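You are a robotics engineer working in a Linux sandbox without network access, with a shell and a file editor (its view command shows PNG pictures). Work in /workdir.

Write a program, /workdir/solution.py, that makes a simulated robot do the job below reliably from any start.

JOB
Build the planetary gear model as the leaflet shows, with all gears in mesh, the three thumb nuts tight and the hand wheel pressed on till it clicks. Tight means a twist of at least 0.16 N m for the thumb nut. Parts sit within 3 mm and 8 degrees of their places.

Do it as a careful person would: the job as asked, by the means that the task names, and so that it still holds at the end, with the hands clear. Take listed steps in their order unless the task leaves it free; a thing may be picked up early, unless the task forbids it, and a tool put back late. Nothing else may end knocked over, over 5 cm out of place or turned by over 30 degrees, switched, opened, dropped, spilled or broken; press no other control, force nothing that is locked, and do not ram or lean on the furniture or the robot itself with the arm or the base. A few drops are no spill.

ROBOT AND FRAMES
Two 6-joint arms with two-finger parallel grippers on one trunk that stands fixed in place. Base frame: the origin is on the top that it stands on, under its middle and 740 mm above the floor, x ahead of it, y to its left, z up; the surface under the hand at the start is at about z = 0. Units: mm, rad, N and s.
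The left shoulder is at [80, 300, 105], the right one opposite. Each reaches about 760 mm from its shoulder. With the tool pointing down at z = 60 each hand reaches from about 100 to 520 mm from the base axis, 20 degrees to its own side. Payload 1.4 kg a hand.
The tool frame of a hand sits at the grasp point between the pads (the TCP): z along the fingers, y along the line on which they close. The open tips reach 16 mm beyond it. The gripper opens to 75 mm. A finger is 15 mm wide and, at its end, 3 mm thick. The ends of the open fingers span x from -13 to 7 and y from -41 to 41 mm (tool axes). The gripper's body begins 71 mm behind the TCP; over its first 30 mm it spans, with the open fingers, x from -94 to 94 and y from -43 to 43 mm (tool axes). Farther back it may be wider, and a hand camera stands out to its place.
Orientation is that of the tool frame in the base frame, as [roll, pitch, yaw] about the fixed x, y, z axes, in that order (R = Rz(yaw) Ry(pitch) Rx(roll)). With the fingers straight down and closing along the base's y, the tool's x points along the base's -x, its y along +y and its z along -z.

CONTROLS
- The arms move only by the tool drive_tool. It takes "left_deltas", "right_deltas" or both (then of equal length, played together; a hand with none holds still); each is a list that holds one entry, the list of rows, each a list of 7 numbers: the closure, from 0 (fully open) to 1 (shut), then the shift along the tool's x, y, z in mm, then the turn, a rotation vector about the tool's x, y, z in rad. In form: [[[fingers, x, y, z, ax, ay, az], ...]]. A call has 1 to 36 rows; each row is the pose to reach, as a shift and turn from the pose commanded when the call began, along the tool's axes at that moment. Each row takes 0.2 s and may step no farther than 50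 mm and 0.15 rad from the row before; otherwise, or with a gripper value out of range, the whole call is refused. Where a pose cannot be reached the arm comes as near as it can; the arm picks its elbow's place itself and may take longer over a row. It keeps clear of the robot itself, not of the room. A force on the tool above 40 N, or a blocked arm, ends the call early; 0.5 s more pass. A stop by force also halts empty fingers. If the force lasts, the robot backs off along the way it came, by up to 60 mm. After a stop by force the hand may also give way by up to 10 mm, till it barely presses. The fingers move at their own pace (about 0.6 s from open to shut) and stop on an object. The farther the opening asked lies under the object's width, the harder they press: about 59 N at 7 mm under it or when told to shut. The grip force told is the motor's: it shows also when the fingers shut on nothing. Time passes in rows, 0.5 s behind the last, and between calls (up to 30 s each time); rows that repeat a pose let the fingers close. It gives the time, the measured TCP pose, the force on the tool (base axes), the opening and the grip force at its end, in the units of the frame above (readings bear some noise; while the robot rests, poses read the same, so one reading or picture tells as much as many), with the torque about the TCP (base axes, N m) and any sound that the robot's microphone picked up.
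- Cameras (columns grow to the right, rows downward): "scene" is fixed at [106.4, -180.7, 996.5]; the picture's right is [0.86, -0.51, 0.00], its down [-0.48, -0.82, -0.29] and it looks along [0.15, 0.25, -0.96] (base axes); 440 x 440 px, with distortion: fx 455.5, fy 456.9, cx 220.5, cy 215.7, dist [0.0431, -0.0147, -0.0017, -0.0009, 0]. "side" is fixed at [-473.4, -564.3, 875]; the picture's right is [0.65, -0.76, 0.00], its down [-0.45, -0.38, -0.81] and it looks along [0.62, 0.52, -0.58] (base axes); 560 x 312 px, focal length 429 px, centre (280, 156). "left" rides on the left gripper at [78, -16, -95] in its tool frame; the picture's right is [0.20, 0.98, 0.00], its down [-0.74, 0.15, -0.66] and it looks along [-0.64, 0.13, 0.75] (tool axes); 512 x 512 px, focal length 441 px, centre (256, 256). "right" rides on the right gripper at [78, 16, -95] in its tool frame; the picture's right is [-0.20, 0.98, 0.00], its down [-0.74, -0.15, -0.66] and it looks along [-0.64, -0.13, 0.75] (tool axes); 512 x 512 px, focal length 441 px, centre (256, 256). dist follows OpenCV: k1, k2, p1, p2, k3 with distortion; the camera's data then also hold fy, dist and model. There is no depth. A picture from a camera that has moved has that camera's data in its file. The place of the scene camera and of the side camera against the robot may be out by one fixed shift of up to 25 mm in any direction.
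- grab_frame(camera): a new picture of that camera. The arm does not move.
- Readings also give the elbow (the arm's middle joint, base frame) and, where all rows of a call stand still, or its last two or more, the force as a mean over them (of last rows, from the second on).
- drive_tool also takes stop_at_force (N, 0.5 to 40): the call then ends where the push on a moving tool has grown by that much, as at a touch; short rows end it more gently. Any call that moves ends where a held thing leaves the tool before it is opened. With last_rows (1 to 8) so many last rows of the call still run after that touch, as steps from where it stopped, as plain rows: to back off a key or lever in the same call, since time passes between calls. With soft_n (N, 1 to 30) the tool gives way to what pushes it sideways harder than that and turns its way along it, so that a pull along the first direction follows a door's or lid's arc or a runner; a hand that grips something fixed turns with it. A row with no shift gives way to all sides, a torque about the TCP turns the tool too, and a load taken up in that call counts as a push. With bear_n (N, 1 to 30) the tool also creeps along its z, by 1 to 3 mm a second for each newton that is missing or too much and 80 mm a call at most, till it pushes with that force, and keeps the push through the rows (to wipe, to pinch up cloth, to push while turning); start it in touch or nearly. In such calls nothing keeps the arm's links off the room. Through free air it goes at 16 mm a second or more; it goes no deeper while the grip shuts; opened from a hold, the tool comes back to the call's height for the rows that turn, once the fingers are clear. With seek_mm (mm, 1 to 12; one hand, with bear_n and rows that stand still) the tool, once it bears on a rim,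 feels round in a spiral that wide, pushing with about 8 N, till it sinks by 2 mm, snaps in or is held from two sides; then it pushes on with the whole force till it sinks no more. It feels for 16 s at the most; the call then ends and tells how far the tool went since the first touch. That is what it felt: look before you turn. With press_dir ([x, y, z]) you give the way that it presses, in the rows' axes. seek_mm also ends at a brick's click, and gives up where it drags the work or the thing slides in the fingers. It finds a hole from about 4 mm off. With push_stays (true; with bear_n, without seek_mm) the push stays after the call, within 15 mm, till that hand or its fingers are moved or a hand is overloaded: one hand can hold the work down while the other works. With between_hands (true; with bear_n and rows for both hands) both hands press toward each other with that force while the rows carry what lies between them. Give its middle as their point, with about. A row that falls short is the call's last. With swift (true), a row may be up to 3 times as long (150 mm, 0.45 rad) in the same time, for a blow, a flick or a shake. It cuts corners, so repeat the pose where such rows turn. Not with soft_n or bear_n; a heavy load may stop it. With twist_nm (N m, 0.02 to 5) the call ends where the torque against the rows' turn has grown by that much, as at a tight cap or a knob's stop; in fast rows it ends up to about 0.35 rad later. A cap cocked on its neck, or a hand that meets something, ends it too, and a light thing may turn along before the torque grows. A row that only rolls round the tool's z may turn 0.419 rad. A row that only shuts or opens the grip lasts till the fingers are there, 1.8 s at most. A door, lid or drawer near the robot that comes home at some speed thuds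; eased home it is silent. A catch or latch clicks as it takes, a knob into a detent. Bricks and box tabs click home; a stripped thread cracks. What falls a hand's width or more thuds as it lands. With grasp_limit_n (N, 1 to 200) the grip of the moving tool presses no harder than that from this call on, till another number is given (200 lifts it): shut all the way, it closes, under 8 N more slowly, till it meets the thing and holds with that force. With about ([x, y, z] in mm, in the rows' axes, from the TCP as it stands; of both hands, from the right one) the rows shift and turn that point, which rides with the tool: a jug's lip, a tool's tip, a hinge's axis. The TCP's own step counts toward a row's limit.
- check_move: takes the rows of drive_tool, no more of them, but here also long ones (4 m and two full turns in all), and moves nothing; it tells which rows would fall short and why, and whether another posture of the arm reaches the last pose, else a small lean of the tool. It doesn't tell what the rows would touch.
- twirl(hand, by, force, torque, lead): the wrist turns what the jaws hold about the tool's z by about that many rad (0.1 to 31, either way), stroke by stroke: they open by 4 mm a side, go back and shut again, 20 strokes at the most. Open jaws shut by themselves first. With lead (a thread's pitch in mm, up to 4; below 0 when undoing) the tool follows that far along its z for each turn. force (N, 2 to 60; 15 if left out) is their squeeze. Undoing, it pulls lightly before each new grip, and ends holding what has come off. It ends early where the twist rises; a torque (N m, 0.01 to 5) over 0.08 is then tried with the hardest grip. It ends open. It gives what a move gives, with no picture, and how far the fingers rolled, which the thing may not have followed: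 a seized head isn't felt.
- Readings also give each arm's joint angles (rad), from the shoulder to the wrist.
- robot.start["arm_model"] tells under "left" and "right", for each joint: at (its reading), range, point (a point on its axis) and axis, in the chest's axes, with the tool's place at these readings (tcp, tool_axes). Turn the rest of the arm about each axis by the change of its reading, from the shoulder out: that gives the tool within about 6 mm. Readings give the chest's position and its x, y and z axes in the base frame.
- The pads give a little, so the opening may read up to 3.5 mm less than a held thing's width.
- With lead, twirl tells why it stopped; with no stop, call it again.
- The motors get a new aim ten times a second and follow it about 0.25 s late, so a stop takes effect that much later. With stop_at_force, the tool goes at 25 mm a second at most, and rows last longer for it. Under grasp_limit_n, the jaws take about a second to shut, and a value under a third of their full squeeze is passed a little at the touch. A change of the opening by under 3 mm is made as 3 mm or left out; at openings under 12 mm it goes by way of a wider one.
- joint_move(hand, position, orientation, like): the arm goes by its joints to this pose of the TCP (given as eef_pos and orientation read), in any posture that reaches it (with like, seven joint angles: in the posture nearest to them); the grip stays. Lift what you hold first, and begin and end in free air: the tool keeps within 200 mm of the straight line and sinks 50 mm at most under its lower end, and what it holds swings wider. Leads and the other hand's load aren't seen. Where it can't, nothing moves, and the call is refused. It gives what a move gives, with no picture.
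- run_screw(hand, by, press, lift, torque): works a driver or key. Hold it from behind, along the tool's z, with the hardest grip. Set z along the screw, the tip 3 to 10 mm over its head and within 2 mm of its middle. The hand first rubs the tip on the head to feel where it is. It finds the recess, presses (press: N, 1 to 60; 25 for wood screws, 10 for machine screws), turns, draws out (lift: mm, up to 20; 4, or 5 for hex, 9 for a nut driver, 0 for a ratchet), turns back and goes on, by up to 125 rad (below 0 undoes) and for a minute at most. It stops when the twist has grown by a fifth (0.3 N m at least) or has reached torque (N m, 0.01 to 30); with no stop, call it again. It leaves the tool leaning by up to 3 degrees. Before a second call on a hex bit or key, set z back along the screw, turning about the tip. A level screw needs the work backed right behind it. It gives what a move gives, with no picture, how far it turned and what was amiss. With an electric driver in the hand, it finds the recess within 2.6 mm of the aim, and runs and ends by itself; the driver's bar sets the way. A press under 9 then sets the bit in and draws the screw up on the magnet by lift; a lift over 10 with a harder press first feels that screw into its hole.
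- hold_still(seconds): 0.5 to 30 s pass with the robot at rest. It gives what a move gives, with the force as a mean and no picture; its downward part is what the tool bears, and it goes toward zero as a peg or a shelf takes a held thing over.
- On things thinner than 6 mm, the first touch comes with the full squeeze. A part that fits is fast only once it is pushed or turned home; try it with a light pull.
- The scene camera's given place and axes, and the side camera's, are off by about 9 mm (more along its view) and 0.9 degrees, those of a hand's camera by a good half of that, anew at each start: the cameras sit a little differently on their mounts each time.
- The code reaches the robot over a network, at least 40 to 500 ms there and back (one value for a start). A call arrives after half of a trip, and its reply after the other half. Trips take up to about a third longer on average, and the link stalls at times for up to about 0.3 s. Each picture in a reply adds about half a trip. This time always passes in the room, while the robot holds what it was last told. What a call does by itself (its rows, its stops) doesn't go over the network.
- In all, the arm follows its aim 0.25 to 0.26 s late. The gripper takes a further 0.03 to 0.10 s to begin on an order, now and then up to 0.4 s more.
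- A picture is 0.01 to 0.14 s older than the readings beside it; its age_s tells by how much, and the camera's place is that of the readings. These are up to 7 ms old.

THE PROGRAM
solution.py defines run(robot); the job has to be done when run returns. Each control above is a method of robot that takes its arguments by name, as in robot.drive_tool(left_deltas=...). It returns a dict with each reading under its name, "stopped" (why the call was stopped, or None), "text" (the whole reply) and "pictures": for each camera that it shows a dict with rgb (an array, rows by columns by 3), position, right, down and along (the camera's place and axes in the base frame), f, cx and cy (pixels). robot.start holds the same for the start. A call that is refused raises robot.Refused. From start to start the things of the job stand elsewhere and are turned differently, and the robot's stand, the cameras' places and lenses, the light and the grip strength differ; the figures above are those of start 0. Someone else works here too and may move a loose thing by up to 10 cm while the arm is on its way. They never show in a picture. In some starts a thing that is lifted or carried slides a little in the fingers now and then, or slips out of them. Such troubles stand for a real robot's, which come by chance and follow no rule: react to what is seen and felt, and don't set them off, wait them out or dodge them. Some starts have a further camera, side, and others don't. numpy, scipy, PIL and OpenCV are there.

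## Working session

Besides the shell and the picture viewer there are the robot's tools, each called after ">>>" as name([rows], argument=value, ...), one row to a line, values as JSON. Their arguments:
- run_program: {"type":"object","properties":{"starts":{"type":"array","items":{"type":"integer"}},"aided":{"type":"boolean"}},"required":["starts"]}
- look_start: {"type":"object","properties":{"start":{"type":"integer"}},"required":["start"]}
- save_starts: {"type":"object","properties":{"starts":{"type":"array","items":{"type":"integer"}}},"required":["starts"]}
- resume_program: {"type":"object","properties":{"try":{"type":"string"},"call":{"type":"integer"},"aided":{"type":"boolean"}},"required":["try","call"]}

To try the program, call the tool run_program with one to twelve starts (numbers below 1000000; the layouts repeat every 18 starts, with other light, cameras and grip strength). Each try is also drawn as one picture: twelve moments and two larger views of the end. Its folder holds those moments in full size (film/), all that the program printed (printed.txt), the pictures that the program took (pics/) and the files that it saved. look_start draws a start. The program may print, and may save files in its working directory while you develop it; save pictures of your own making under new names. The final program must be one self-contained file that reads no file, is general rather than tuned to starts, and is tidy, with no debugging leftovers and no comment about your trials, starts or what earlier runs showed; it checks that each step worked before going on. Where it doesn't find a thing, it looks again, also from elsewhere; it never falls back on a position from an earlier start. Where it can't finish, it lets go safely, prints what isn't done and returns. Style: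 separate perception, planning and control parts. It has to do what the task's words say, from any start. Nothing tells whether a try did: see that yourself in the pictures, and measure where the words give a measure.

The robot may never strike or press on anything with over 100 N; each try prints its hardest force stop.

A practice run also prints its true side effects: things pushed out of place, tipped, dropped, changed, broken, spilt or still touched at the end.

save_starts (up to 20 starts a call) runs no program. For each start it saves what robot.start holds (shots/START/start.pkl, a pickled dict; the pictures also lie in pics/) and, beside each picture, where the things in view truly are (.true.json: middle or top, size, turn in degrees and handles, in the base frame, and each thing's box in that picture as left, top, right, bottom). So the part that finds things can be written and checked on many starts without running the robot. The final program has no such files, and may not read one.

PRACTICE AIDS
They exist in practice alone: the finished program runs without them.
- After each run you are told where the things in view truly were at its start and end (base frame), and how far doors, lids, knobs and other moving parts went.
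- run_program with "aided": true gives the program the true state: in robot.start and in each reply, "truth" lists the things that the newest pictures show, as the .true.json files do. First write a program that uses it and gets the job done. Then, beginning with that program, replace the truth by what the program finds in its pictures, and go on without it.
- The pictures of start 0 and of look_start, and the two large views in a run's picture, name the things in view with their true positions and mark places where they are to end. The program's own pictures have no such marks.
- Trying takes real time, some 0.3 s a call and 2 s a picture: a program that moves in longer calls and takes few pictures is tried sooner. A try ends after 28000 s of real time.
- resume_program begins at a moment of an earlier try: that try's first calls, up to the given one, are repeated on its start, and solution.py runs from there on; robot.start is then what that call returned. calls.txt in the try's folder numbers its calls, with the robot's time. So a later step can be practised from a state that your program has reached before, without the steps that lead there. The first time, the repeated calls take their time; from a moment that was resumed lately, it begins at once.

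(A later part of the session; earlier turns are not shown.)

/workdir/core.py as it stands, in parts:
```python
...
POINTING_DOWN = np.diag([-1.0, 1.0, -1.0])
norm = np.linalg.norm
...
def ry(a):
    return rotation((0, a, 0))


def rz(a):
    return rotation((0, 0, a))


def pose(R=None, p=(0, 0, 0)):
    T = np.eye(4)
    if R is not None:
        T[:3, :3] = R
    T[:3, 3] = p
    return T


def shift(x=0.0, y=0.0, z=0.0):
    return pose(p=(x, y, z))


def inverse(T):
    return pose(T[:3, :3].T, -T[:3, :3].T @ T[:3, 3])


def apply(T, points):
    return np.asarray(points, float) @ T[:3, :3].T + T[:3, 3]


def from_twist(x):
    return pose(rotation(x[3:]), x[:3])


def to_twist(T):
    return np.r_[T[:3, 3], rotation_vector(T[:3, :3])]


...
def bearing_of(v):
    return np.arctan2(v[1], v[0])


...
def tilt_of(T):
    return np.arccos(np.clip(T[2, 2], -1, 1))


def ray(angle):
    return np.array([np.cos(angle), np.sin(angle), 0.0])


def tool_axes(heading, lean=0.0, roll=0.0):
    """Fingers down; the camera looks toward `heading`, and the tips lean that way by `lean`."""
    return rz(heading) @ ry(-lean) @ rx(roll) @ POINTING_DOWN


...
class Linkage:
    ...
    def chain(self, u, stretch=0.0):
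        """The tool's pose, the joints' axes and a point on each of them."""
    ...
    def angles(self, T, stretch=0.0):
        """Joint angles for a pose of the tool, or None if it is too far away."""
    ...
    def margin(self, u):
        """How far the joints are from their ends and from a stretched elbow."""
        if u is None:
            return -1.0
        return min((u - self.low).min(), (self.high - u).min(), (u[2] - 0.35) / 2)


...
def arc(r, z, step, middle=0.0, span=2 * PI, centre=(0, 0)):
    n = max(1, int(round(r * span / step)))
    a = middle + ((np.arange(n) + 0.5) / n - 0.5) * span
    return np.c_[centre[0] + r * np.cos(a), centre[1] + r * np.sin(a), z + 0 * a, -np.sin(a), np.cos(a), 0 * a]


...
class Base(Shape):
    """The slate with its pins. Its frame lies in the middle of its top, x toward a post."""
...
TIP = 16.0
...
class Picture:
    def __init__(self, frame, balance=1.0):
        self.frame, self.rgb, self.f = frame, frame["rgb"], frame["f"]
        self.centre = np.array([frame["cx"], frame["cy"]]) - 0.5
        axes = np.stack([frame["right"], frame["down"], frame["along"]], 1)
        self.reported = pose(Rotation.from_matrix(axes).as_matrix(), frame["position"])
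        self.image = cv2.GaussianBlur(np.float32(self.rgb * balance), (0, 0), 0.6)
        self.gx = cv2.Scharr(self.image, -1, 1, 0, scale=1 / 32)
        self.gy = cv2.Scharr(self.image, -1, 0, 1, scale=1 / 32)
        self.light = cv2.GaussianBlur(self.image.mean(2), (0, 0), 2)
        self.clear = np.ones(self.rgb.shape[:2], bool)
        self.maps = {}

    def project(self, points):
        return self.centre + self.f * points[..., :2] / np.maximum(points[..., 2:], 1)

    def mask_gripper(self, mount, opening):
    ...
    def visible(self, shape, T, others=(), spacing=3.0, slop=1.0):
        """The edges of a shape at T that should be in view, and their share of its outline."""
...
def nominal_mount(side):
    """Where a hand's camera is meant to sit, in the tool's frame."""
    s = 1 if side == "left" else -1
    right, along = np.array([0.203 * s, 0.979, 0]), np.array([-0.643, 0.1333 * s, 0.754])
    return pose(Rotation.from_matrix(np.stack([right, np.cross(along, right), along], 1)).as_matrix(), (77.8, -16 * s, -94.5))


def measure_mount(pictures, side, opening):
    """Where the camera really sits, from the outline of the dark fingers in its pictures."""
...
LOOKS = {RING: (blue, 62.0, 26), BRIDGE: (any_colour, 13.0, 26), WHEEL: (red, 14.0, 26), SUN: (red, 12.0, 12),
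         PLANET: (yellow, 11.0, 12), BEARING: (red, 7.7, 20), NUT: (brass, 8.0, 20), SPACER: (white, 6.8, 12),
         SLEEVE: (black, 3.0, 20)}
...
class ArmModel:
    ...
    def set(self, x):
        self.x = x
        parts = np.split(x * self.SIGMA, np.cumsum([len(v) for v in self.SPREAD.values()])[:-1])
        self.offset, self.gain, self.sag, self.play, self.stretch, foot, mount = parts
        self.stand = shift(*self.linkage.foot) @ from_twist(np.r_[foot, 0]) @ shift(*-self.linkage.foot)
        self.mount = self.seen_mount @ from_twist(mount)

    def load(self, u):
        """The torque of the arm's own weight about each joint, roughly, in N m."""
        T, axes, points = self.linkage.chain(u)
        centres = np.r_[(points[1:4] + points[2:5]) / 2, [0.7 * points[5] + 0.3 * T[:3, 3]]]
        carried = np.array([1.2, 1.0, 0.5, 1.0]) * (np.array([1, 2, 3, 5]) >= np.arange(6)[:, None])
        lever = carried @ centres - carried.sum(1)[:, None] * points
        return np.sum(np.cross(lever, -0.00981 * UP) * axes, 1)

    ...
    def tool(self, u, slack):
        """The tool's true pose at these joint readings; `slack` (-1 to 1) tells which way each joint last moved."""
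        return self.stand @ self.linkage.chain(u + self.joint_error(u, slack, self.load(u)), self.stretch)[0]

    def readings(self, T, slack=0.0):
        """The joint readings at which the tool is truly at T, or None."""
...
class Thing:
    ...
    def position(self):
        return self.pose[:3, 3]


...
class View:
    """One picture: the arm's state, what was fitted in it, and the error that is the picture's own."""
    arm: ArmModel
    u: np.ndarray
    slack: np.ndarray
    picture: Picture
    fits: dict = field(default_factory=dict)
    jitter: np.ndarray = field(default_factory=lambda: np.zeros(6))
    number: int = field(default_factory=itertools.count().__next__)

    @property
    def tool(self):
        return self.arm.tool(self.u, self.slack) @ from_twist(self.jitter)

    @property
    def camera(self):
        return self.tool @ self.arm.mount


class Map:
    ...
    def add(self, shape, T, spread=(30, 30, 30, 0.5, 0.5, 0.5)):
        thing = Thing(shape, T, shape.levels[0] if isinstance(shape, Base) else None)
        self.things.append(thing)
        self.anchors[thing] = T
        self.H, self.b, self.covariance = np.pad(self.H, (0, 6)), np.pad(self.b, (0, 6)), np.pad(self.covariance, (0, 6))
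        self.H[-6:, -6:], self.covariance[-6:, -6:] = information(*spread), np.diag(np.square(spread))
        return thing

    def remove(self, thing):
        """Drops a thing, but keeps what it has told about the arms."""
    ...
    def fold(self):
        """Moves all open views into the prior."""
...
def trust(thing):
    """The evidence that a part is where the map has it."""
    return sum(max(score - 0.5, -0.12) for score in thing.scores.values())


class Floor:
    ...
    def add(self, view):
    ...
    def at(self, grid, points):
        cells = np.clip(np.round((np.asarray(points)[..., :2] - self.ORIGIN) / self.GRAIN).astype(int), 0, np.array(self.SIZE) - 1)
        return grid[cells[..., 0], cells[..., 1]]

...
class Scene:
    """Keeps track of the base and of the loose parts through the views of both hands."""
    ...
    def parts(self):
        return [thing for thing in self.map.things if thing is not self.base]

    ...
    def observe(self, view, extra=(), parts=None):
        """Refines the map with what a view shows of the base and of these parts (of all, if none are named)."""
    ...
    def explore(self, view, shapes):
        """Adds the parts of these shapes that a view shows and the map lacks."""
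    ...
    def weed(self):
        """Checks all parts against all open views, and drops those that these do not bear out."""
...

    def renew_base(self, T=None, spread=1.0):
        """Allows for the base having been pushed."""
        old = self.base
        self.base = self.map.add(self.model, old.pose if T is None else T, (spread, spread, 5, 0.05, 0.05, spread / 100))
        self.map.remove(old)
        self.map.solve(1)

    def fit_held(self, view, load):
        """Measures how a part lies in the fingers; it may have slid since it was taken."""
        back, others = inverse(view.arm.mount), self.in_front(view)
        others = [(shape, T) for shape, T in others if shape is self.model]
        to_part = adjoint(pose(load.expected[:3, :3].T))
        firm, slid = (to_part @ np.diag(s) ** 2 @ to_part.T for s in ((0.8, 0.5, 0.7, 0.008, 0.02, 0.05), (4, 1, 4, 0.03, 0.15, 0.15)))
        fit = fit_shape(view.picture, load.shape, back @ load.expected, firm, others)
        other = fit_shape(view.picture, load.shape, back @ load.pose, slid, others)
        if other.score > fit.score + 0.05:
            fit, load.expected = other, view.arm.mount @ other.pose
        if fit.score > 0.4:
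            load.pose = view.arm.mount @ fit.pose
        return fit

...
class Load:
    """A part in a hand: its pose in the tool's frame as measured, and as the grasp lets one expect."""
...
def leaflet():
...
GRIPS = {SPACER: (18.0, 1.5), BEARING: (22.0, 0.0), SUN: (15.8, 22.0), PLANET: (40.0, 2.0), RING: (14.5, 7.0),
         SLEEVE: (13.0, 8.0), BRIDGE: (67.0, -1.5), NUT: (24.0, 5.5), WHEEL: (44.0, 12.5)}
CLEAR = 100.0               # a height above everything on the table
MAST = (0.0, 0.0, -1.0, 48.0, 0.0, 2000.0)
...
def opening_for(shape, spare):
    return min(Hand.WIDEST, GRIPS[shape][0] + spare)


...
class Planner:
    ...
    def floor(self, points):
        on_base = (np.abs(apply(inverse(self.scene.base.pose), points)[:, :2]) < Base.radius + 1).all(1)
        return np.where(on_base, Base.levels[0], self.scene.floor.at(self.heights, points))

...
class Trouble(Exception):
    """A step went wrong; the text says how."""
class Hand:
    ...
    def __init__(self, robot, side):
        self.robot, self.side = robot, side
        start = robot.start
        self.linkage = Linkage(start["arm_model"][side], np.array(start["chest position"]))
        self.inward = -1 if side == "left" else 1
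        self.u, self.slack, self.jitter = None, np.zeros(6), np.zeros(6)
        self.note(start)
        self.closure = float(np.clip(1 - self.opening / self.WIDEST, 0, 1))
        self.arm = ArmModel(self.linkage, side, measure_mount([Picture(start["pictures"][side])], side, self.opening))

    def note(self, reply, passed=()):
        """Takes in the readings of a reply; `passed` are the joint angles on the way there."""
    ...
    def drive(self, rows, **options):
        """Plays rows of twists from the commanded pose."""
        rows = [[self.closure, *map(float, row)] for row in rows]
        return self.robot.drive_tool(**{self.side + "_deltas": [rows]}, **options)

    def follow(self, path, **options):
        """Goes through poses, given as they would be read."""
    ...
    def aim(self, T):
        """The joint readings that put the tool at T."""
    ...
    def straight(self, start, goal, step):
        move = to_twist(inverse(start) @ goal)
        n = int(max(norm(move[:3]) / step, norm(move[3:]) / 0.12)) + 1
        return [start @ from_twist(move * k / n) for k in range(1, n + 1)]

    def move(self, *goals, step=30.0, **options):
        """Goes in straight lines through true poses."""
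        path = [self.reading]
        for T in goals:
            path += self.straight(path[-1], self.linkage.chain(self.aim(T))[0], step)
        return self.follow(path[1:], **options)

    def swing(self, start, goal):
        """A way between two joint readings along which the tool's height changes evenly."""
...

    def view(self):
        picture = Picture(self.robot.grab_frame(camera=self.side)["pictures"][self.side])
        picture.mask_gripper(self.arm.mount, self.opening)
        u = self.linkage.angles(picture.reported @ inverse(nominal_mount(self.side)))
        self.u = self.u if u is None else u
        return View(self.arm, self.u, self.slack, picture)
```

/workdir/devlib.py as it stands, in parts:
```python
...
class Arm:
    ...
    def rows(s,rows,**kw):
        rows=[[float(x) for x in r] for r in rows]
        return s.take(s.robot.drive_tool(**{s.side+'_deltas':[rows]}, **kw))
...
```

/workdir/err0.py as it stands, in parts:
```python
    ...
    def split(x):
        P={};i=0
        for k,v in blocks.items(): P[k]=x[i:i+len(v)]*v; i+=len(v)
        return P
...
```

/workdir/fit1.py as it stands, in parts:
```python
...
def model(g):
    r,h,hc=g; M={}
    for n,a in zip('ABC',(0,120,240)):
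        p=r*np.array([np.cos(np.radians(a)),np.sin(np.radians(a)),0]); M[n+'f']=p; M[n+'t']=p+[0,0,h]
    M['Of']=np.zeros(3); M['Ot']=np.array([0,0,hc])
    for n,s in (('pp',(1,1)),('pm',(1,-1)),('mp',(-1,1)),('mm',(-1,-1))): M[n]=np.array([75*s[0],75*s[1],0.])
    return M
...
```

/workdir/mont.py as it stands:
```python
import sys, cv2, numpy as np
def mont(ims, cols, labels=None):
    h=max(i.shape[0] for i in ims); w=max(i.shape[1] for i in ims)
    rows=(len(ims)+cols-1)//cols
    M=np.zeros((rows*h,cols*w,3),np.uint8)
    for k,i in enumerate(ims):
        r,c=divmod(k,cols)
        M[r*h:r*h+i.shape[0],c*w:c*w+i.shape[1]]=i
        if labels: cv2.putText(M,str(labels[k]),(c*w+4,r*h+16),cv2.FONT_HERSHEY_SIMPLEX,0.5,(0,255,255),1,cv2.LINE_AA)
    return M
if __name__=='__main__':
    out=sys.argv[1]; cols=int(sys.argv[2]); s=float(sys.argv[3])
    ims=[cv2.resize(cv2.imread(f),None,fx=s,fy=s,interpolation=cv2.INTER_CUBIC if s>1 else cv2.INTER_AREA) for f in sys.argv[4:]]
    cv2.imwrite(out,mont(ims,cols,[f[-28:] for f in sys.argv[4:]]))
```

```bash
cd /workdir; python3 - <<'E'
import re
s=open('src/60_hand.py').read()
s=s.replace("""        self.u, self.slack, self.jitter = None, np.zeros(6), np.zeros(6)
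""","""        self.u, self.slack, self.jitter = None, np.zeros(6), np.zeros(6)
        self.load = None
""")
s=s[:s.index("    def view(self):")]+'''    def lowest(self, T):
        """The height of the lowest point of the fingers and their load, with the tool at T."""
        points = np.array([(x, y, TIP) for x in (-7, 7) for y in (-41, 41)])
        if self.load:
            points = np.r_[points, apply(self.load.pose, arc(self.load.shape.radius, 0, self.load.shape.radius / 2)[:, :3])]
        return apply(T, points)[:, 2].min()

    def aloft(self, T):
        """A pose above T that is clear of everything, drawn in or leaned out as far as the arm needs."""
        out = bearing_of(T[:3, 3] - self.linkage.foot)
        changes = itertools.product(range(-60, 150, 10), np.arange(0, 0.8, 0.1))
        for back, lean in sorted(changes, key=lambda c: abs(c[0]) + 200 * c[1]):
            above = pose(rz(out) @ ry(-lean) @ rz(-out) @ T[:3, :3], T[:3, 3] - back * ray(out))
            above[2, 3] += max(0.0, CLEAR - self.lowest(above))
            if self.linkage.margin(self.arm.readings(above)) > 0.015:
                return above
        raise Trouble(f"the {self.side} hand cannot rise from a pose")

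    def travel(self, goal):
        """Rises, swings over, and comes down to a true pose."""
        for _ in range(3):
            here, path = self.tool, [self.reading]
            self.jitter = np.zeros(6)
            rise, over = self.aloft(here), self.aloft(goal)
            if self.lowest(here) < CLEAR - 5:
                path += self.straight(path[-1], self.linkage.chain(self.aim(rise))[0], 35)
            path += self.swing(self.linkage.angles(path[-1]), self.aim(over))
            if self.lowest(goal) < CLEAR:
                path += self.straight(path[-1], self.linkage.chain(self.aim(goal))[0], 25)
            if self.follow(path[1:]) or not self.stopped and norm(self.tool[:3, 3] - goal[:3, 3]) < 8:
                return
            if self.stopped:
                break
        raise Trouble(f"the {self.side} hand was stopped on its way: {self.stopped}")

    def grip(self, opening):
        self.closure = float(np.clip(1 - opening / self.WIDEST, 0, 1))
        self.note(self.drive([np.zeros(6)]))

    def frame(self):
        return self.robot.grab_frame(camera=self.side)["pictures"][self.side]

    def view(self):
        picture = Picture(self.frame(), self.arm.balance)
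        picture.mask_gripper(self.arm.mount, self.opening)
        u = self.linkage.angles(picture.reported @ inverse(nominal_mount(self.side)))
        self.u = self.u if u is None else u
        return View(self.arm, self.u, self.slack, picture)

    def post(self, reach, angle, height=140.0):
        """A pose high above the table, at this distance from the arm's foot and this angle toward the other arm."""
        heading = self.inward * np.radians(angle)
        return pose(tool_axes(heading), (*(self.linkage.foot + reach * ray(heading))[:2], height))

    def lookout(self, point, turn=0.0, lean=0.0, roll=0.0, distance=90.0):
        """A pose, high above the table, from which the camera sees a point."""
        heading = bearing_of(point - self.linkage.foot)
        R = tool_axes(heading + turn, lean, roll)
        for back in sorted(range(-60, 250, 10), key=abs):
            T = pose(R, point - R @ (-45, 0, distance) - back * ray(heading + turn / 2))
            T[2, 3] = max(T[2, 3], 125)
            if self.linkage.margin(self.arm.readings(T)) > 0.06 and norm(T[:2, 3] - self.linkage.foot[:2]) > 100:
                return T
        return None

    def park(self):
        if norm(self.tool[:3, 3] - self.post(170, -5)[:3, 3]) > 40:
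            self.travel(self.post(170, -5))
'''
open('src/60_hand.py','w').write(s)

s=open('src/45_scene.py').read()
a=s.index("    def renew_base("); b=s.index("    def fit_held(")
s=s[:a]+'''    def renew(self, thing, spread, T=None):
        """Allows for a thing having been moved by about this much, or to T. Gives its new entry in the map."""
        new = self.map.add(thing.shape, thing.pose if T is None else T, spread)
        new.scores = dict(thing.scores)
        self.base = new if thing is self.base else self.base
        self.map.remove(thing)
        return new

'''+s[b:]
open('src/45_scene.py','w').write(s)
s=open('src/50_plan.py').read()
s=s.replace("CLEAR = 100.0 ","CLEAR = 92.0  ")
open('src/50_plan.py','w').write(s)
E
cat > src/70_survey.py <<'E'


# ======================================================================
# Control: looking for things
# ======================================================================

class Scout:
    """Moves the hand cameras about to calibrate the arms and to find the parts."""

    FIND = ((200, 25), (200, 55), (300, 45), (300, 20), (120, 60), (200, 0), (330, 60))
    BASE_VIEWS = ((0, 0, 0, 90), (1.0, 0, 0, 90), (-1.0, 0, 0, 90), (-0.5, 0.3, 0.3, 130), (0.5, 0.3, -0.3, 130), (0, 0.35, 0, 170))
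    SWEEP = ((340, 50), (340, 25), (340, 0), (320, -20), (220, -35), (220, 0), (220, 85), (120, 105), (120, 55), (120, 5), (120, -45))

    def __init__(self, scene, hands):
        self.scene, self.hands = scene, hands
        self.needed = []        # the shapes of the parts that are still to be mounted

    def call(self, hand):
        """Has the other hand make room for this one."""
        for other in self.hands:
            if other is not hand:
                other.park()

    def lacking(self, sure=0.2):
        found = [t.shape for t in self.scene.parts if trust(t) > sure]
        return {shape for shape in self.needed if found.count(shape) < self.needed.count(shape)}

    def look(self, hand, parts=None):
        """Takes a picture and brings the map up to date with it."""
        view = hand.view()
        self.scene.observe(view, [(hand.load.shape, view.tool @ hand.load.pose)] if hand.load else [], parts)
        hand.jitter = view.jitter
        return view

    def visit(self, hand, T, shapes=()):
        if T is not None and (not self.scene.base or -520 < T[1, 3] - self.scene.base.position[1] < 400):
            hand.travel(T)
            view = self.look(hand)
            if shapes and hand.arm in self.scene.greys:
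                self.scene.explore(view, shapes)
            view.picture.maps.clear()

    def calibrate(self, hand):
        """Measures the camera's place on the hand, then the arm's errors from views of the base."""
        self.call(hand)
        pictures = []
        for reach, angle in ((220, 10), (130, 40), (130, 5), (200, 25)):
            hand.travel(hand.post(reach, angle))
            pictures.append(Picture(hand.frame()))
        hand.arm.seen_mount = measure_mount(pictures, hand.side, hand.opening)
        hand.arm.set(hand.arm.x)
        for reach, angle in self.FIND * 2:
            if hand.arm not in self.scene.greys:
                self.visit(hand, hand.post(reach, angle))
        if hand.arm not in self.scene.greys:
            raise Trouble(f"the {hand.side} camera does not find the base")
        for view in self.BASE_VIEWS:
            self.visit(hand, hand.lookout(self.scene.base.position, *view))

    def survey(self):
        for hand in self.hands:
            self.calibrate(hand)
            for reach, angle in self.SWEEP:
                self.visit(hand, hand.post(reach, angle))
        for view in self.scene.map.views:
            view.picture.rebalance(view.arm.balance)
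            self.scene.observe(view)
            self.scene.explore(view, LOOKS)
            view.picture.maps.clear()
        self.scene.weed()
        self.scene.settle()
E
cat > src/80_job.py <<'E'


# ======================================================================
# Control: the job
# ======================================================================

class Moved(Trouble):
    """A part is not where it was seen."""


class Job:
    def __init__(self, robot):
        self.hands = [Hand(robot, side) for side in ("left", "right")]
        self.scene = Scene(hand.arm for hand in self.hands)
        self.scout = Scout(self.scene, self.hands)
        self.steps = leaflet()
        self.scout.needed = [step.shape for step in self.steps]
        self.planner = None

    def seat(self, step):
        """Where a part belongs, in the base's frame."""
        return shift(*step.at)

    def choose(self, step, avoid):
        """The part to take for a step, and the plan for it."""
        things = sorted((t for t in self.scene.parts if t.shape is step.shape), key=trust, reverse=True)
        seat = self.scene.base.pose @ self.seat(step)
        plans = [(self.planner.plan(step, seat, thing, avoid), thing) for thing in things[:self.scout.needed.count(step.shape)]]
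        plans = [(plan, thing) for plan, thing in plans if plan]
        if not plans:
            raise Trouble(f"no {step.shape.name} is within reach")
        return min(plans, key=lambda item: item[0].cost)

    def take(self, plan, thing):
        hand, shape = plan.hand, thing.shape
        self.scout.call(hand)
        hand.closure = 0.0
        hand.travel(shift(z=45) @ thing.pose @ plan.grasp)
        thing = self.scene.renew(thing, (3, 3, 3, 0.05, 0.05, 0.1))
        above = shape.height - GRIPS[shape][1] + 5
        for _ in range(2):
            view = self.scout.look(hand)
            if thing not in view.fits:
                raise Moved(f"the {shape.name} is not where it was seen")
            hand.move(thing.pose @ shift(z=above) @ plan.grasp)
        hand.grip(opening_for(shape, 10))
        hand.move(thing.pose @ plan.grasp, step=8)
        miss = to_twist(inverse(hand.tool) @ thing.pose @ plan.grasp)
        expected = from_twist(miss * (1, 0, 1, 0, 1, 0)) @ inverse(plan.grasp)
        hand.grip(GRIPS[shape][0] - 10)
        hand.load = Load(shape, expected, expected, hand.opening)
        self.scene.map.remove(thing)
        hand.move(shift(z=10) @ hand.tool, shift(z=40) @ hand.tool, step=10)

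    def align(self, hand, goal):
        """Brings the part in the hand to a pose in the base's frame."""
        for _ in range(5):
            view = self.scout.look(hand, [])
            self.scene.fit_held(view, hand.load)
            miss = inverse(self.scene.base.pose @ goal) @ hand.tool @ hand.load.pose
            if norm(miss[:2, 3]) < 0.35:
                break
            hand.move(self.scene.base.pose @ goal @ inverse(hand.load.pose))

    def put(self, hand, goal):
        return hand.move(self.scene.base.pose @ goal @ inverse(hand.load.pose), step=6)

    def release(self, hand, rise):
        hand.grip(hand.opening + 8)
        hand.load = None
        hand.move(shift(z=rise) @ hand.tool, step=15)

    def mount(self, step, plan):
        hand, scene = plan.hand, self.scene
        seat = inverse(scene.base.pose) @ plan.goal
        hover = shift(z=step.entry - step.at[2] + 4) @ seat
        hand.travel(scene.base.pose @ shift(z=max(0, Base.post_top + 8 - hover[2, 3])) @ hover @ inverse(hand.load.pose))
        scene.renew(scene.base, (1, 1, 5, 0.05, 0.05, 0.01))
        self.align(hand, hover)
        self.put(hand, shift(z=-10) @ hover)
        self.put(hand, seat)
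        self.release(hand, Base.post_top + 10 - step.at[2])
        scene.model.mounted.append((step.shape, seat))

    def perform(self, step):
        self.scene.map.fold()
        plan, thing = self.choose(step, [])
        self.take(plan, thing)
        self.mount(step, plan)
        self.scout.needed.remove(step.shape)

    def run(self):
        if not self.planner:
            self.scout.survey()
            self.planner = Planner(self.scene, self.hands)
        while self.steps:
            self.perform(self.steps[0])
            self.steps.pop(0)
E
python3 - <<'E'
s=open('/workdir/src/30_vision.py').read()
s=s.replace("""        self.image = cv2.GaussianBlur(np.float32(self.rgb * balance), (0, 0), 0.6)
""","""        self.clear = np.ones(self.rgb.shape[:2], bool)
        self.rebalance(balance)

    def rebalance(self, balance):
        self.image = cv2.GaussianBlur(np.float32(self.rgb * balance), (0, 0), 0.6)
""").replace("""        self.clear = np.ones(self.rgb.shape[:2], bool)
        self.maps = {}
""","""        self.maps = {}
""")
open('/workdir/src/30_vision.py','w').write(s)
s=open('/workdir/src/45_scene.py').read()
s=s.replace("""    def renew(self""","""    def settle(self):
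        \"\"\"Notes what the open views show of the table top, and closes them.\"\"\"
        for view in self.map.views:
            if view.arm in self.greys:
                self.floor.add(view)
        self.map.fold()

    def renew(self""")
open('/workdir/src/45_scene.py','w').write(s)
E
cat > dev.py <<'E'
"""dev wrapper: logging, overlays, checkpoints"""
import sys,os,pickle,time,glob,gzip,traceback
sys.path.insert(0,'/workdir')
import core
from core import *
np.set_printoptions(precision=2,suppress=True,linewidth=220)
SH={s.name:s for s in LOOKS}
class Rec:
    def __init__(s,robot,n=0): s.robot,s.n,s.start,s.Refused,s.t=robot,n,robot.start,robot.Refused,0; s.truth=None; s.verbose=False
    def __getattr__(s,name):
        f=getattr(s.robot,name)
        def g(**k):
            s.n+=1; r=f(**k); s.t=r.get('time',s.t); s.truth=r.get('truth') or s.truth
            if r.get('stopped') or any('out of reach' in x for x in r): log('!!',name,r.get('stopped'),[x for x in r if 'out of reach' in x])
            snd=[l for l in r['text'].split('\n') if 'sound' in l.lower() or 'heard' in l.lower()]
            if snd: log('SOUND',snd)
            return r
        return g
R=None
def log(*a): print('[%d]'%(R.n if R else 0),*a,flush=True)
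class P(pickle.Pickler):
    def persistent_id(s,o):
        if isinstance(o,Rec): return 'robot'
        if isinstance(o,Shape) and o.name in SH: return o.name
class U(pickle.Unpickler):
    def persistent_load(s,i): return R if i=='robot' else SH[i]
def dump(o,f):
    with gzip.open(f,'wb',1) as g: P(g).dump(o)
def undump(f):
    with gzip.open(f,'rb') as g: return U(g).load()
def overlay(view,items,tag):
    pic=view.picture; s=2
    im=cv2.resize((255*(pic.rgb[:,:,::-1]/255.)**.7).astype(np.uint8),None,fx=s,fy=s,interpolation=cv2.INTER_CUBIC)
    for k,(shape,T,col) in enumerate(items):
        E=pic.visible(shape,T,[(a,b) for j,(a,b,_) in enumerate(items) if j!=k])[0]
        for p in pic.project(apply(T,E[:,:3])): cv2.circle(im,tuple((((p+.5)*s-.5)*16).astype(int)),12,col,-1,cv2.LINE_AA,4)
    os.makedirs('ov',exist_ok=True); cv2.imwrite('ov/%04d_%s.jpg'%(R.n,tag),im[::-1,::-1])
def wrapm(cls,name,before=None,after=None):
    f=getattr(cls,name)
    def g(*a,**k):
        if before: before(*a,**k)
        r=f(*a,**k)
        if after: after(r,*a,**k)
        return r
    setattr(cls,name,g)
def tw(T): x=to_twist(T); return '(%.2f %.2f %.2f | %.1f %.1f %.1f)'%(*x[:3],*np.degrees(x[3:]))
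def where(t): return '%s(%.0f,%.0f,%.1f t%.0f|%.2f/%d)'%(t.shape.name[:7],*t.position,np.degrees(tilt_of(t.pose)),trust(t),len(t.scores))
def state(h): return 'F%s T%s w%.1f'%(h.force,h.torque,h.opening)
def begin(robot):
    global R
    R=Rec(robot); job=None
    if 'arm_model' not in robot.start or robot.start['time']>0:
        f=open('/workdir/resume.txt').read().strip(); R.n=int(f.split('_')[-1].split('.')[0]); job=undump(f)
        View.__dataclass_fields__['number'].default_factory
        log('resumed',f)
    return job or Job(R)
E
python3 build.py; cat > solution.py <<'E'
import sys; sys.path.insert(0,'/workdir')
import hooks
def run(robot): hooks.run(robot)
E
cat > hooks.py <<'E'
import dev
from dev import *
def a_look(v,scout,hand,parts=None):
    it=[(t.shape,f.pose,(0,255,0)) for t,f in v.fits.items()]
    if not hand.load: overlay(v,it,'look')
    if JOB.planner: log('look',hand.side,'jit',tw(from_twist(v.jitter)),' '.join('%s:%.2f'%(t.shape.name[:4],f.score) for t,f in v.fits.items()))
wrapm(Scout,'look',after=a_look)
def a_held(f,scene,v,load):
    overlay(v,[(t.shape,g.pose,(0,255,0)) for t,g in v.fits.items()]+[(load.shape,f.pose,(255,0,255))],'held')
    log(' held %.2f seen %.2f'%(f.score,f.seen),tw(inverse(load.expected)@load.pose),'part in base',tw(inverse(scene.base.pose)@v.tool@load.pose))
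wrapm(Scene,'fit_held',after=a_held)
def b_perform(job,step):
    job.scene.map.fold(); dump(job,'state_%d.gz'%dev.R.n); log('=====',step.name,'t=%.0f'%dev.R.t)
wrapm(Job,'perform',before=b_perform)
wrapm(Scout,'survey',after=lambda r,s:log('base',tw(s.scene.base.pose),*[where(t) for t in sorted(s.scene.parts,key=lambda t:t.shape.name)]))
def b_take(job,plan,thing): log('take',plan.hand.side,where(thing),'cost %.1f'%plan.cost,'relay' if plan.relay else '','tilt %.2f'%tilt_of(thing.pose@plan.grasp@pose(POINTING_DOWN)))
wrapm(Job,'take',before=b_take)
def a_move(r,h,*g,**k): log('  move',r,'miss',tw(inverse(g[-1])@h.tool),state(h))
wrapm(Hand,'move',after=a_move)
wrapm(Hand,'grip',after=lambda r,h,o:log('  grip %.1f'%o,state(h),h.reply[h.side+'_gripper_force']))
def run(robot):
    global JOB
    JOB=begin(robot)
    import exp
    try: exp.run(JOB)
    except Exception: traceback.print_exc(file=sys.stdout)
E
cat > exp.py <<'E'
from dev import *
def run(job):
    job.steps=job.steps[:2]
    job.run()
E
sed -i 's/number: int = field(default_factory=itertools.count().__next__)/number: object = field(default_factory=object)/' src/40_map.py; sed -i '/__dataclass_fields__/d' dev.py; python3 build.py; python3 -c "import hooks"
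```

```text
(no output)
```

>>> run_program(starts=[5])

```text
start 5: the program ran to its end; ended at 180 s after 144 calls; force stops 0; side effects: none; picture: runs/008_start5/film.png
truly, at the start (base frame, mm): slate gear base middle [324.0, 37.0, 38.0], turned -90.0 degrees; gear spacer middle [280.0, -105.0, 10.0], turned -90.0 degrees; gear spacer middle [280.0, -165.0, 10.0], turned -90.0 degrees; gear spacer middle [280.0, -225.0, 10.0], turned -90.0 degrees; gear spacer middle [280.0, -285.0, 10.0], turned -90.0 degrees; planet bearing middle [338.0, -105.0, 18.0], turned -90.0 degrees; planet gear middle [292.0, 393.0, 12.0], turned -90.0 degrees; pillar sleeve middle [396.0, -105.0, 15.0], turned -90.0 degrees; planet bearing middle [338.0, -165.0, 18.0], turned -90.0 degrees; planet gear middle [292.0, 321.0, 12.0], turned -90.0 degrees; pillar sleeve middle [396.0, -165.0, 15.0], turned -90.0 degrees; planet bearing middle [338.0, -225.0, 18.0], turned -90.0 degrees; planet gear middle [292.0, 249.0, 12.0], turned -90.0 degrees; pillar sleeve middle [396.0, -225.0, 15.0], turned -90.0 degrees; sun gear middle [151.0, 302.0, 23.0], turned 6.0 degrees; ring gear middle [420.0, 343.0, 16.0], turned -90.0 degrees
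truly, at the end (base frame, mm): slate gear base middle [324.0, 37.0, 38.0], turned -90.0 degrees; gear spacer middle [280.0, -105.0, 10.0], turned -90.0 degrees; gear spacer middle [280.0, -165.0, 10.0], turned -90.0 degrees; gear spacer middle [360.0, 38.0, 29.0], turned -61.0 degrees; gear spacer middle [323.0, 37.0, 29.0], turned -32.0 degrees; planet bearing middle [338.0, -105.0, 18.0], turned -90.0 degrees; planet gear middle [292.0, 393.0, 12.0], turned -90.0 degrees; pillar sleeve middle [396.0, -105.0, 15.0], turned -90.0 degrees; planet bearing middle [338.0, -165.0, 18.0], turned -90.0 degrees; planet gear middle [292.0, 321.0, 12.0], turned -90.0 degrees; pillar sleeve middle [396.0, -165.0, 15.0], turned -90.0 degrees; planet bearing middle [338.0, -225.0, 18.0], turned -90.0 degrees; planet gear middle [292.0, 249.0, 12.0], turned -90.0 degrees; pillar sleeve middle [396.0, -225.0, 15.0], turned -90.0 degrees; sun gear middle [151.0, 302.0, 23.0], turned 6.0 degrees; ring gear middle [420.0, 343.0, 16.0], turned -90.0 degrees
9  tilt 0.20
[122] look right jit (0.16 0.00 -0.10 | -0.0 -0.0 0.0) spac:0.77 slee:0.70 bear:0.60 thum:0.63 hand:0.68 spac:0.78
[123]   move True miss (-0.41 -0.79 1.25 | -0.0 -0.1 0.3) F[ 0.4 -0.2  0.1] T[ 0.06 -0.04  0.  ] w75.0
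[124] look right jit (0.15 0.20 0.06 | -0.1 0.1 0.0) spac:0.76 slee:0.69 bear:0.62 thum:0.69 hand:0.73 spac:0.82
[125]   move True miss (-0.16 0.92 0.33 | -0.1 0.1 0.0) F[-0.3 -0.1 -1. ] T[ 0.04 -0.03 -0.03] w75.0
[126]   grip 28.0 F[-0.3 -0.4 -0.4] T[-0.01  0.01 -0.02] w28.7 0.0
[127]   move True miss (-0.33 0.11 -1.57 | -0.0 -0.2 0.1) F[ 0.2 -0.1  0.9] T[ 0.   -0.02 -0.02] w28.7
[128]   grip 8.0 F[0.  0.  0.2] T[ 0.    0.03 -0.02] w16.7 56.8
[129]   move True miss (-0.88 0.36 2.58 | 0.0 0.0 0.0) F[ 0.   0.6 -1.1] T[ 0.03 -0.04  0.01] w16.7
[131] look right jit (-0.00 0.03 -0.20 | -0.1 -0.0 0.0) base:0.64
[131]  held 0.30 seen 0.65 (0.00 0.00 0.00 | 0.0 0.0 0.0) part in base (32.80 0.99 63.23 | -0.0 0.1 30.6)
[132]   move True miss (1.27 -0.66 1.58 | 0.1 0.4 -0.1) F[0.3 1.5 1.1] T[-0.02 -0.03  0.02] w16.7
[133] look right jit (0.08 0.13 0.29 | -0.0 -0.0 0.0) base:0.64
[133]  held 0.28 seen 0.65 (0.00 0.00 0.00 | 0.0 0.0 0.0) part in base (35.55 -1.62 52.67 | -0.2 0.4 30.0)
[134]   move True miss (-1.11 -0.34 0.61 | -0.0 -0.1 0.1) F[1.8 2.3 0.2] T[-0.02  0.02 -0.02] w16.7
[135] look right jit (0.15 0.11 0.05 | -0.0 0.0 0.0) base:0.67
[135]  held 0.29 seen 0.65 (0.00 0.00 0.00 | 0.0 0.0 0.0) part in base (37.48 -0.51 54.60 | 0.1 -0.0 29.8)
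[136]   move True miss (0.95 -0.13 1.38 | -0.0 0.2 0.1) F[-0.1 -1.  -0.6] T[ 0.03 -0.01 -0.01] w16.7
[137] look right jit (0.09 -0.56 0.36 | 0.0 0.0 0.0) base:0.65
[137]  held 0.28 seen 0.65 (0.00 0.00 0.00 | 0.0 0.0 0.0) part in base (36.56 -1.64 53.34 | -0.0 0.1 29.8)
[138]   move True miss (-2.38 0.45 -2.87 | -0.2 -0.6 0.1) F[ 1.2  1.  -0.1] T[-0.03 -0.04 -0.02] w16.7
[139] look right jit (-0.42 -1.09 0.31 | 0.1 -0.0 0.0) base:0.67
[139]  held 0.32 seen 0.65 (0.00 0.00 0.00 | 0.0 0.0 0.0) part in base (38.66 0.68 58.59 | 0.4 -0.6 29.9)
[140]   move True miss (0.58 -0.31 1.12 | 0.0 -0.0 0.1) F[ 0.7 -0.9 -0.9] T[ 0.01  0.05 -0.04] w16.7
[141]   move True miss (0.69 -0.64 -4.00 | 0.0 0.0 0.0) F[1.5 0.9 9.7] T[-0.04 -0.02 -0.01] w16.7
[142]   move True miss (0.26 -0.14 1.24 | 0.0 0.0 0.2) F[0.5 0.6 5.9] T[-0.1   0.05  0.  ] w16.7
[143]   grip 24.7 F[ 0.2 -0.7 -0.3] T[-0.02  0.03 -0.02] w24.7 0.1
[144]   move True miss (-1.47 0.10 0.60 | -0.2 -0.2 0.1) F[-1.1 -1.7 -0.9] T[ 0.   -0.02 -0.01] w24.7
```

```bash
cd /workdir/runs/008_start5; head -42 printed.txt | cut -c1-420; ls ov | tail -22 | tr '\n' ' '; python3 ../../mont.py ../../view/a.png 2 0.6 ov/0122_look.jpg ov/0124_look.jpg ov/0131_held.jpg ov/0137_held.jpg
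```

```text
[96] base (332.37 30.04 25.23 | -0.1 0.1 -0.7) bearing(344,-113,14.0 t0|0.83/10) bearing(343,-173,14.0 t0|0.20/6) bearing(342,-233,14.1 t0|0.41/4) bridge(428,198,20.0 t0|1.46/7) hand wh(423,-297,6.0 t0|0.38/3) planet (305,242,6.1 t0|0.87/4) planet (306,385,8.3 t0|0.73/3) planet (306,314,6.2 t0|0.47/2) ring ge(435,334,5.8 t0|0.65/3) sleeve(402,-114,6.0 t0|0.99/9) sleeve(401,-174,6.0 t0|1.04/7) sleeve(407,-182,0.1 t0|0
[96] ===== spacer on the centre pin t=98
[96] take right spacer(283,-292,6.2 t0|0.84/3) cost 1.8  tilt 0.20
[98] look right jit (0.06 0.15 0.03 | -0.1 -0.0 -0.1) thum:0.66 spac:0.78 hand:0.61 thum:0.65 spac:0.77
[99]   move True miss (-0.54 -0.17 0.74 | -0.1 0.0 0.2) F[-0.2  1.3  0.6] T[ 0.    0.02 -0.01] w75.0
[100] look right jit (-0.02 0.19 0.03 | 0.0 0.0 -0.1) spac:0.76 hand:0.63 thum:0.66 spac:0.78
[101]   move True miss (-0.37 0.65 0.81 | 0.2 0.1 -0.2) F[ 0.4 -0.2 -0.7] T[-0.01  0.01 -0.01] w75.0
[102]   grip 28.0 F[0.4 0.3 0.4] T[-0.04  0.03 -0.03] w28.1 0.1
[103]   move True miss (-0.04 -0.29 -0.45 | 0.2 0.1 -0.1) F[-0.4 -0.9  0.7] T[0.03 0.02 0.01] w28.1
[104]   grip 8.0 F[-1.   0.8  0. ] T[ 0.03 -0.05 -0.02] w16.7 50.2
[105]   move True miss (-0.60 -0.34 1.48 | -0.1 -0.3 0.2) F[ 0.1 -0.1 -0.5] T[-0.02 -0.03 -0.01] w16.7
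[107] look right jit (-0.04 -0.01 -0.30 | 0.0 -0.0 0.0) base:0.59
[107]  held 0.28 seen 0.65 (0.00 0.00 0.00 | 0.0 0.0 0.0) part in base (-2.90 -0.55 62.09 | 0.1 0.1 60.0)
[108]   move True miss (0.71 -0.07 0.50 | -0.2 0.1 -0.0) F[-0.2  0.3  0.3] T[-0.02  0.01 -0.01] w16.7
[109] look right jit (0.07 0.19 0.24 | 0.0 0.0 -0.1) base:0.63
[109]  held 0.26 seen 0.65 (0.00 0.00 0.00 | 0.0 0.0 0.0) part in base (-0.58 -1.07 30.33 | -0.1 0.3 60.3)
[110]   move True miss (0.60 0.53 2.43 | -0.0 0.2 -0.4) F[ 0.  -0.5 -1. ] T[ 0.03 -0.03  0.  ] w16.7
[111] look right jit (0.33 -0.17 0.45 | -0.0 0.0 0.0) base:0.63
[111]  held 0.26 seen 0.64 (0.00 0.00 0.00 | 0.0 0.0 0.0) part in base (0.12 -0.92 29.26 | -0.2 0.1 60.4)
[112]   move True miss (-2.33 -0.62 -2.08 | 0.1 -0.3 -0.2) F[-0.2 -1.   0.1] T[-0.02 -0.06 -0.02] w16.7
[113] look right jit (-0.02 -0.00 0.24 | 0.0 -0.0 0.0) base:0.62
[113]  held 0.24 seen 0.65 (0.00 0.00 0.00 | 0.0 0.0 0.0) part in base (1.70 1.29 34.84 | 0.0 -0.3 60.2)
[114]   move True miss (1.53 0.62 2.03 | -0.0 0.3 -0.2) F[1.2 1.4 0.7] T[0.01 0.02 0.05] w16.7
[115] look right jit (-0.00 -0.46 0.26 | 0.0 0.0 0.0) base:0.62
[115]  held 0.27 seen 0.65 (0.00 0.00 0.00 | 0.0 0.0 0.0) part in base (-0.60 -1.57 29.72 | -0.3 0.3 60.2)
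[116]   move True miss (1.19 0.09 0.88 | -0.0 0.1 0.0) F[-0.2 -0.4 -0.3] T[-0.02 -0.01  0.  ] w16.7
[117]   move True miss (-1.21 -0.26 -3.51 | 0.1 -0.2 -0.0) F[0.4 0.7 0.6] T[ 0.   -0.01 -0.01] w16.7
[118]   move True miss (-0.56 -0.24 -0.66 | -0.1 -0.0 0.2) F[0.3 0.5 0.6] T[-0.04  0.   -0.02] w16.7
[119]   grip 24.7 F[0.3 0.7 0.3] T[ 0.01 -0.04 -0.04] w24.7 0.1
[120]   move True miss (0.56 -1.24 0.82 | 0.0 -0.1 0.3) F[2.3 1.4 0.7] T[-0.03  0.03 -0.01] w24.7
[120] ===== spacer on post 1 t=153
[120] take right spacer(284,-233,6.1 t0|1.81/7) cost 1.9  tilt 0.20
[122] look right jit (0.16 0.00 -0.10 | -0.0 -0.0 0.0) spac:0.77 slee:0.70 bear:0.60 thum:0.63 hand:0.68 spac:0.78
[123]   move True miss (-0.41 -0.79 1.25 | -0.0 -0.1 0.3) F[ 0.4 -0.2  0.1] T[ 0.06 -0.04  0.  ] w75.0
[124] look right jit (0.15 0.20 0.06 | -0.1 0.1 0.0) spac:0.76 slee:0.69 bear:0.62 thum:0.69 hand:0.73 spac:0.82
[125]   move True miss (-0.16 0.92 0.33 | -0.1 0.1 0.0) F[-0.3 -0.1 -1. ] T[ 0.04 -0.03 -0.03] w75.0
[126]   grip 28.0 F[-0.3 -0.4 -0.4] T[-0.01  0.01 -0.02] w28.7 0.0
[127]   move True miss (-0.33 0.11 -1.57 | -0.0 -0.2 0.1) F[ 0.2 -0.1  0.9] T[ 0.   -0.02 -0.02] w28.7
[128]   grip 8.0 F[0.  0.  0.2] T[ 0.    0.03 -0.02] w16.7 56.8
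[129]   move True miss (-0.88 0.36 2.58 | 0.0 0.0 0.0) F[ 0.   0.6 -1.1] T[ 0.03 -0.04  0.01] w16.7
[131] look right jit (-0.00 0.03 -0.20 | -0.1 -0.0 0.0) base:0.64
[131]  held 0.30 seen 0.65 (0.00 0.00 0.00 | 0.0 0.0 0.0) part in base (32.80 0.99 63.23 | -0.0 0.1 30.6)
0082_look.jpg 0084_look.jpg 0086_look.jpg 0088_look.jpg 0090_look.jpg 0092_look.jpg 0094_look.jpg 0096_look.jpg 0098_look.jpg 0100_look.jpg 0107_held.jpg 0109_held.jpg 0111_held.jpg 0113_held.jpg 0115_held.jpg 0122_look.jpg 0124_look.jpg 0131_held.jpg 0133_held.jpg 0135_held.jpg 0137_held.jpg 0139_held.jpg 
```

View /workdir/view/a.png

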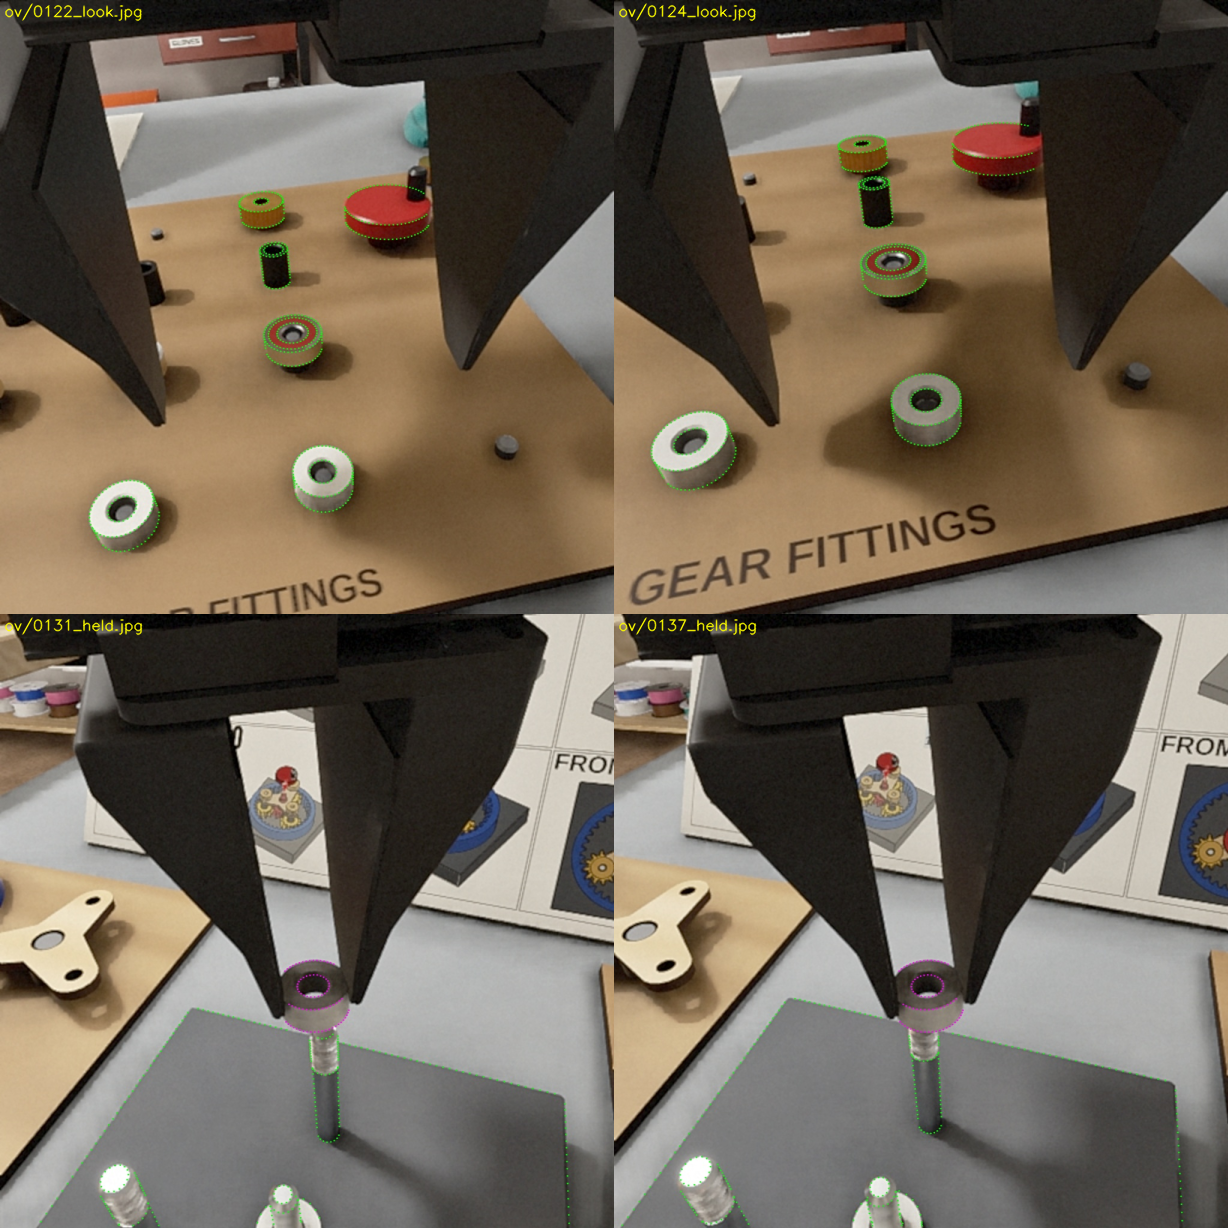

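```bash
cd /workdir; echo /workdir/runs/008_start5/state_96.gz > resume.txt; cat > exp.py <<'E'
from dev import *
import dev
def run(job):
    h=job.hands[1]; L=[]
    h.travel(pose(tool_axes(0.9,0.1),(300,0,120)))
    rng=np.random.default_rng(0)
    def go(rows,tag):
        h.note(h.drive(rows)); L.append((tag,rows[-1],h.reading.copy(),h.reply['right_joint angles'],h.reply['time'],h.force))
    Z=np.zeros(6)
    for k in range(4): go([Z],'still')
    for ax in range(3):
        for d in [.4]*8+[-.4]*12+[.4]*4:
            x=Z.copy(); x[ax]=d; go([x],'ax%d'%ax)
    at=np.zeros(3)
    for k in range(36):
        to=rng.normal(size=3)*[1,3,8][k%3]; x=np.r_[to-at,0,0,0]; at=to
        go([x],'jump'); go([Z],'still')
        if k%4==0: go([Z]*5,'long')
    pickle.dump((L,h.linkage),open('/workdir/mot.pkl','wb'))
    print(h.reply['text'])
E
```

```text
(no output)
```

>>> resume_program(try="008_start5", call=96)

```text
start 5: the program ran to its end; ended at 240 s after 159 calls; force stops 0; side effects: none; picture: runs/009_start5/film.png
truly, at the start (base frame, mm): slate gear base middle [324.0, 37.0, 38.0], turned -90.0 degrees; gear spacer middle [280.0, -105.0, 10.0], turned -90.0 degrees; gear spacer middle [280.0, -165.0, 10.0], turned -90.0 degrees; gear spacer middle [280.0, -225.0, 10.0], turned -90.0 degrees; gear spacer middle [280.0, -285.0, 10.0], turned -90.0 degrees; planet bearing middle [338.0, -105.0, 18.0], turned -90.0 degrees; planet gear middle [292.0, 393.0, 12.0], turned -90.0 degrees; pillar sleeve middle [396.0, -105.0, 15.0], turned -90.0 degrees; planet bearing middle [338.0, -165.0, 18.0], turned -90.0 degrees; planet gear middle [292.0, 321.0, 12.0], turned -90.0 degrees; pillar sleeve middle [396.0, -165.0, 15.0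], turned -90.0 degrees; planet bearing middle [338.0, -225.0, 18.0], turned -90.0 degrees; planet gear middle [292.0, 249.0, 12.0], turned -90.0 degrees; pillar sleeve middle [396.0, -225.0, 15.0], turned -90.0 degrees; sun gear middle [151.0, 302.0, 23.0], turned 6.0 degrees; ring gear middle [420.0, 343.0, 16.0], turned -90.0 degrees
truly, at the end (base frame, mm): slate gear base middle [324.0, 37.0, 38.0], turned -90.0 degrees; gear spacer middle [280.0, -105.0, 10.0], turned -90.0 degrees; gear spacer middle [280.0, -165.0, 10.0], turned -90.0 degrees; gear spacer middle [280.0, -225.0, 10.0], turned -90.0 degrees; gear spacer middle [280.0, -285.0, 10.0], turned -90.0 degrees; planet bearing middle [338.0, -105.0, 18.0], turned -90.0 degrees; planet gear middle [292.0, 393.0, 12.0], turned -90.0 degrees; pillar sleeve middle [396.0, -105.0, 15.0], turned -90.0 degrees; planet bearing middle [338.0, -165.0, 18.0], turned -90.0 degrees; planet gear middle [292.0, 321.0, 12.0], turned -90.0 degrees; pillar sleeve middle [396.0, -165.0, 15.0], turned -90.0 degrees; planet bearing middle [338.0, -225.0, 18.0], turned -90.0 degrees; planet gear middle [292.0, 249.0, 12.0], turned -90.0 degrees; pillar sleeve middle [396.0, -225.0, 15.0], turned -90.0 degrees; sun gear middle [151.0, 302.0, 23.0], turned 6.0 degrees; ring gear middle [420.0, 343.0, 16.0], turned -90.0 degrees
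[96] resumed /workdir/runs/008_start5/state_96.gz
time: 239.5
left_eef_pos: [209.5, 312.3, 141.1]
left_orientation: [3.124, -0.105, -3.082]
left_contact_force: [0.0, 0.1, 0.1]
left_mean force: [-0.29, 0.05, 0.26]
left_wrist_torque: [0.01, -0.02, 0.02]
left_grip_width: 75.0
left_gripper_force: 0.0
left_joint angles: [-0.061, -0.202, 0.0, 1.965, 1.484, 1.588, -0.003]
left_elbow: [27.0, 298.1, 363.9]
right_eef_pos: [300.4, 20.1, 120.8]
right_orientation: [3.14, 0.154, -2.264]
right_contact_force: [-1.1, -1.3, -1.3]
right_mean force: [-1.03, -1.3, -0.94]
right_wrist_torque: [-0.04, 0.04, 0.0]
right_grip_width: 75.0
right_gripper_force: 0.1
right_joint angles: [0.925, 0.546, 0.0, 1.127, 1.314, 1.576, 0.045]
right_elbow: [155.0, -174.0, 330.9]
right joints allow a turn about the tool's z of: [2.094, -2.094]
chest position: [0.1, -0.1, 105.1]
chest axes: [[1.0, 0.0, 0.0], [0.0, 1.0, 0.0], [0.0, 0.0, 1.0]]
```

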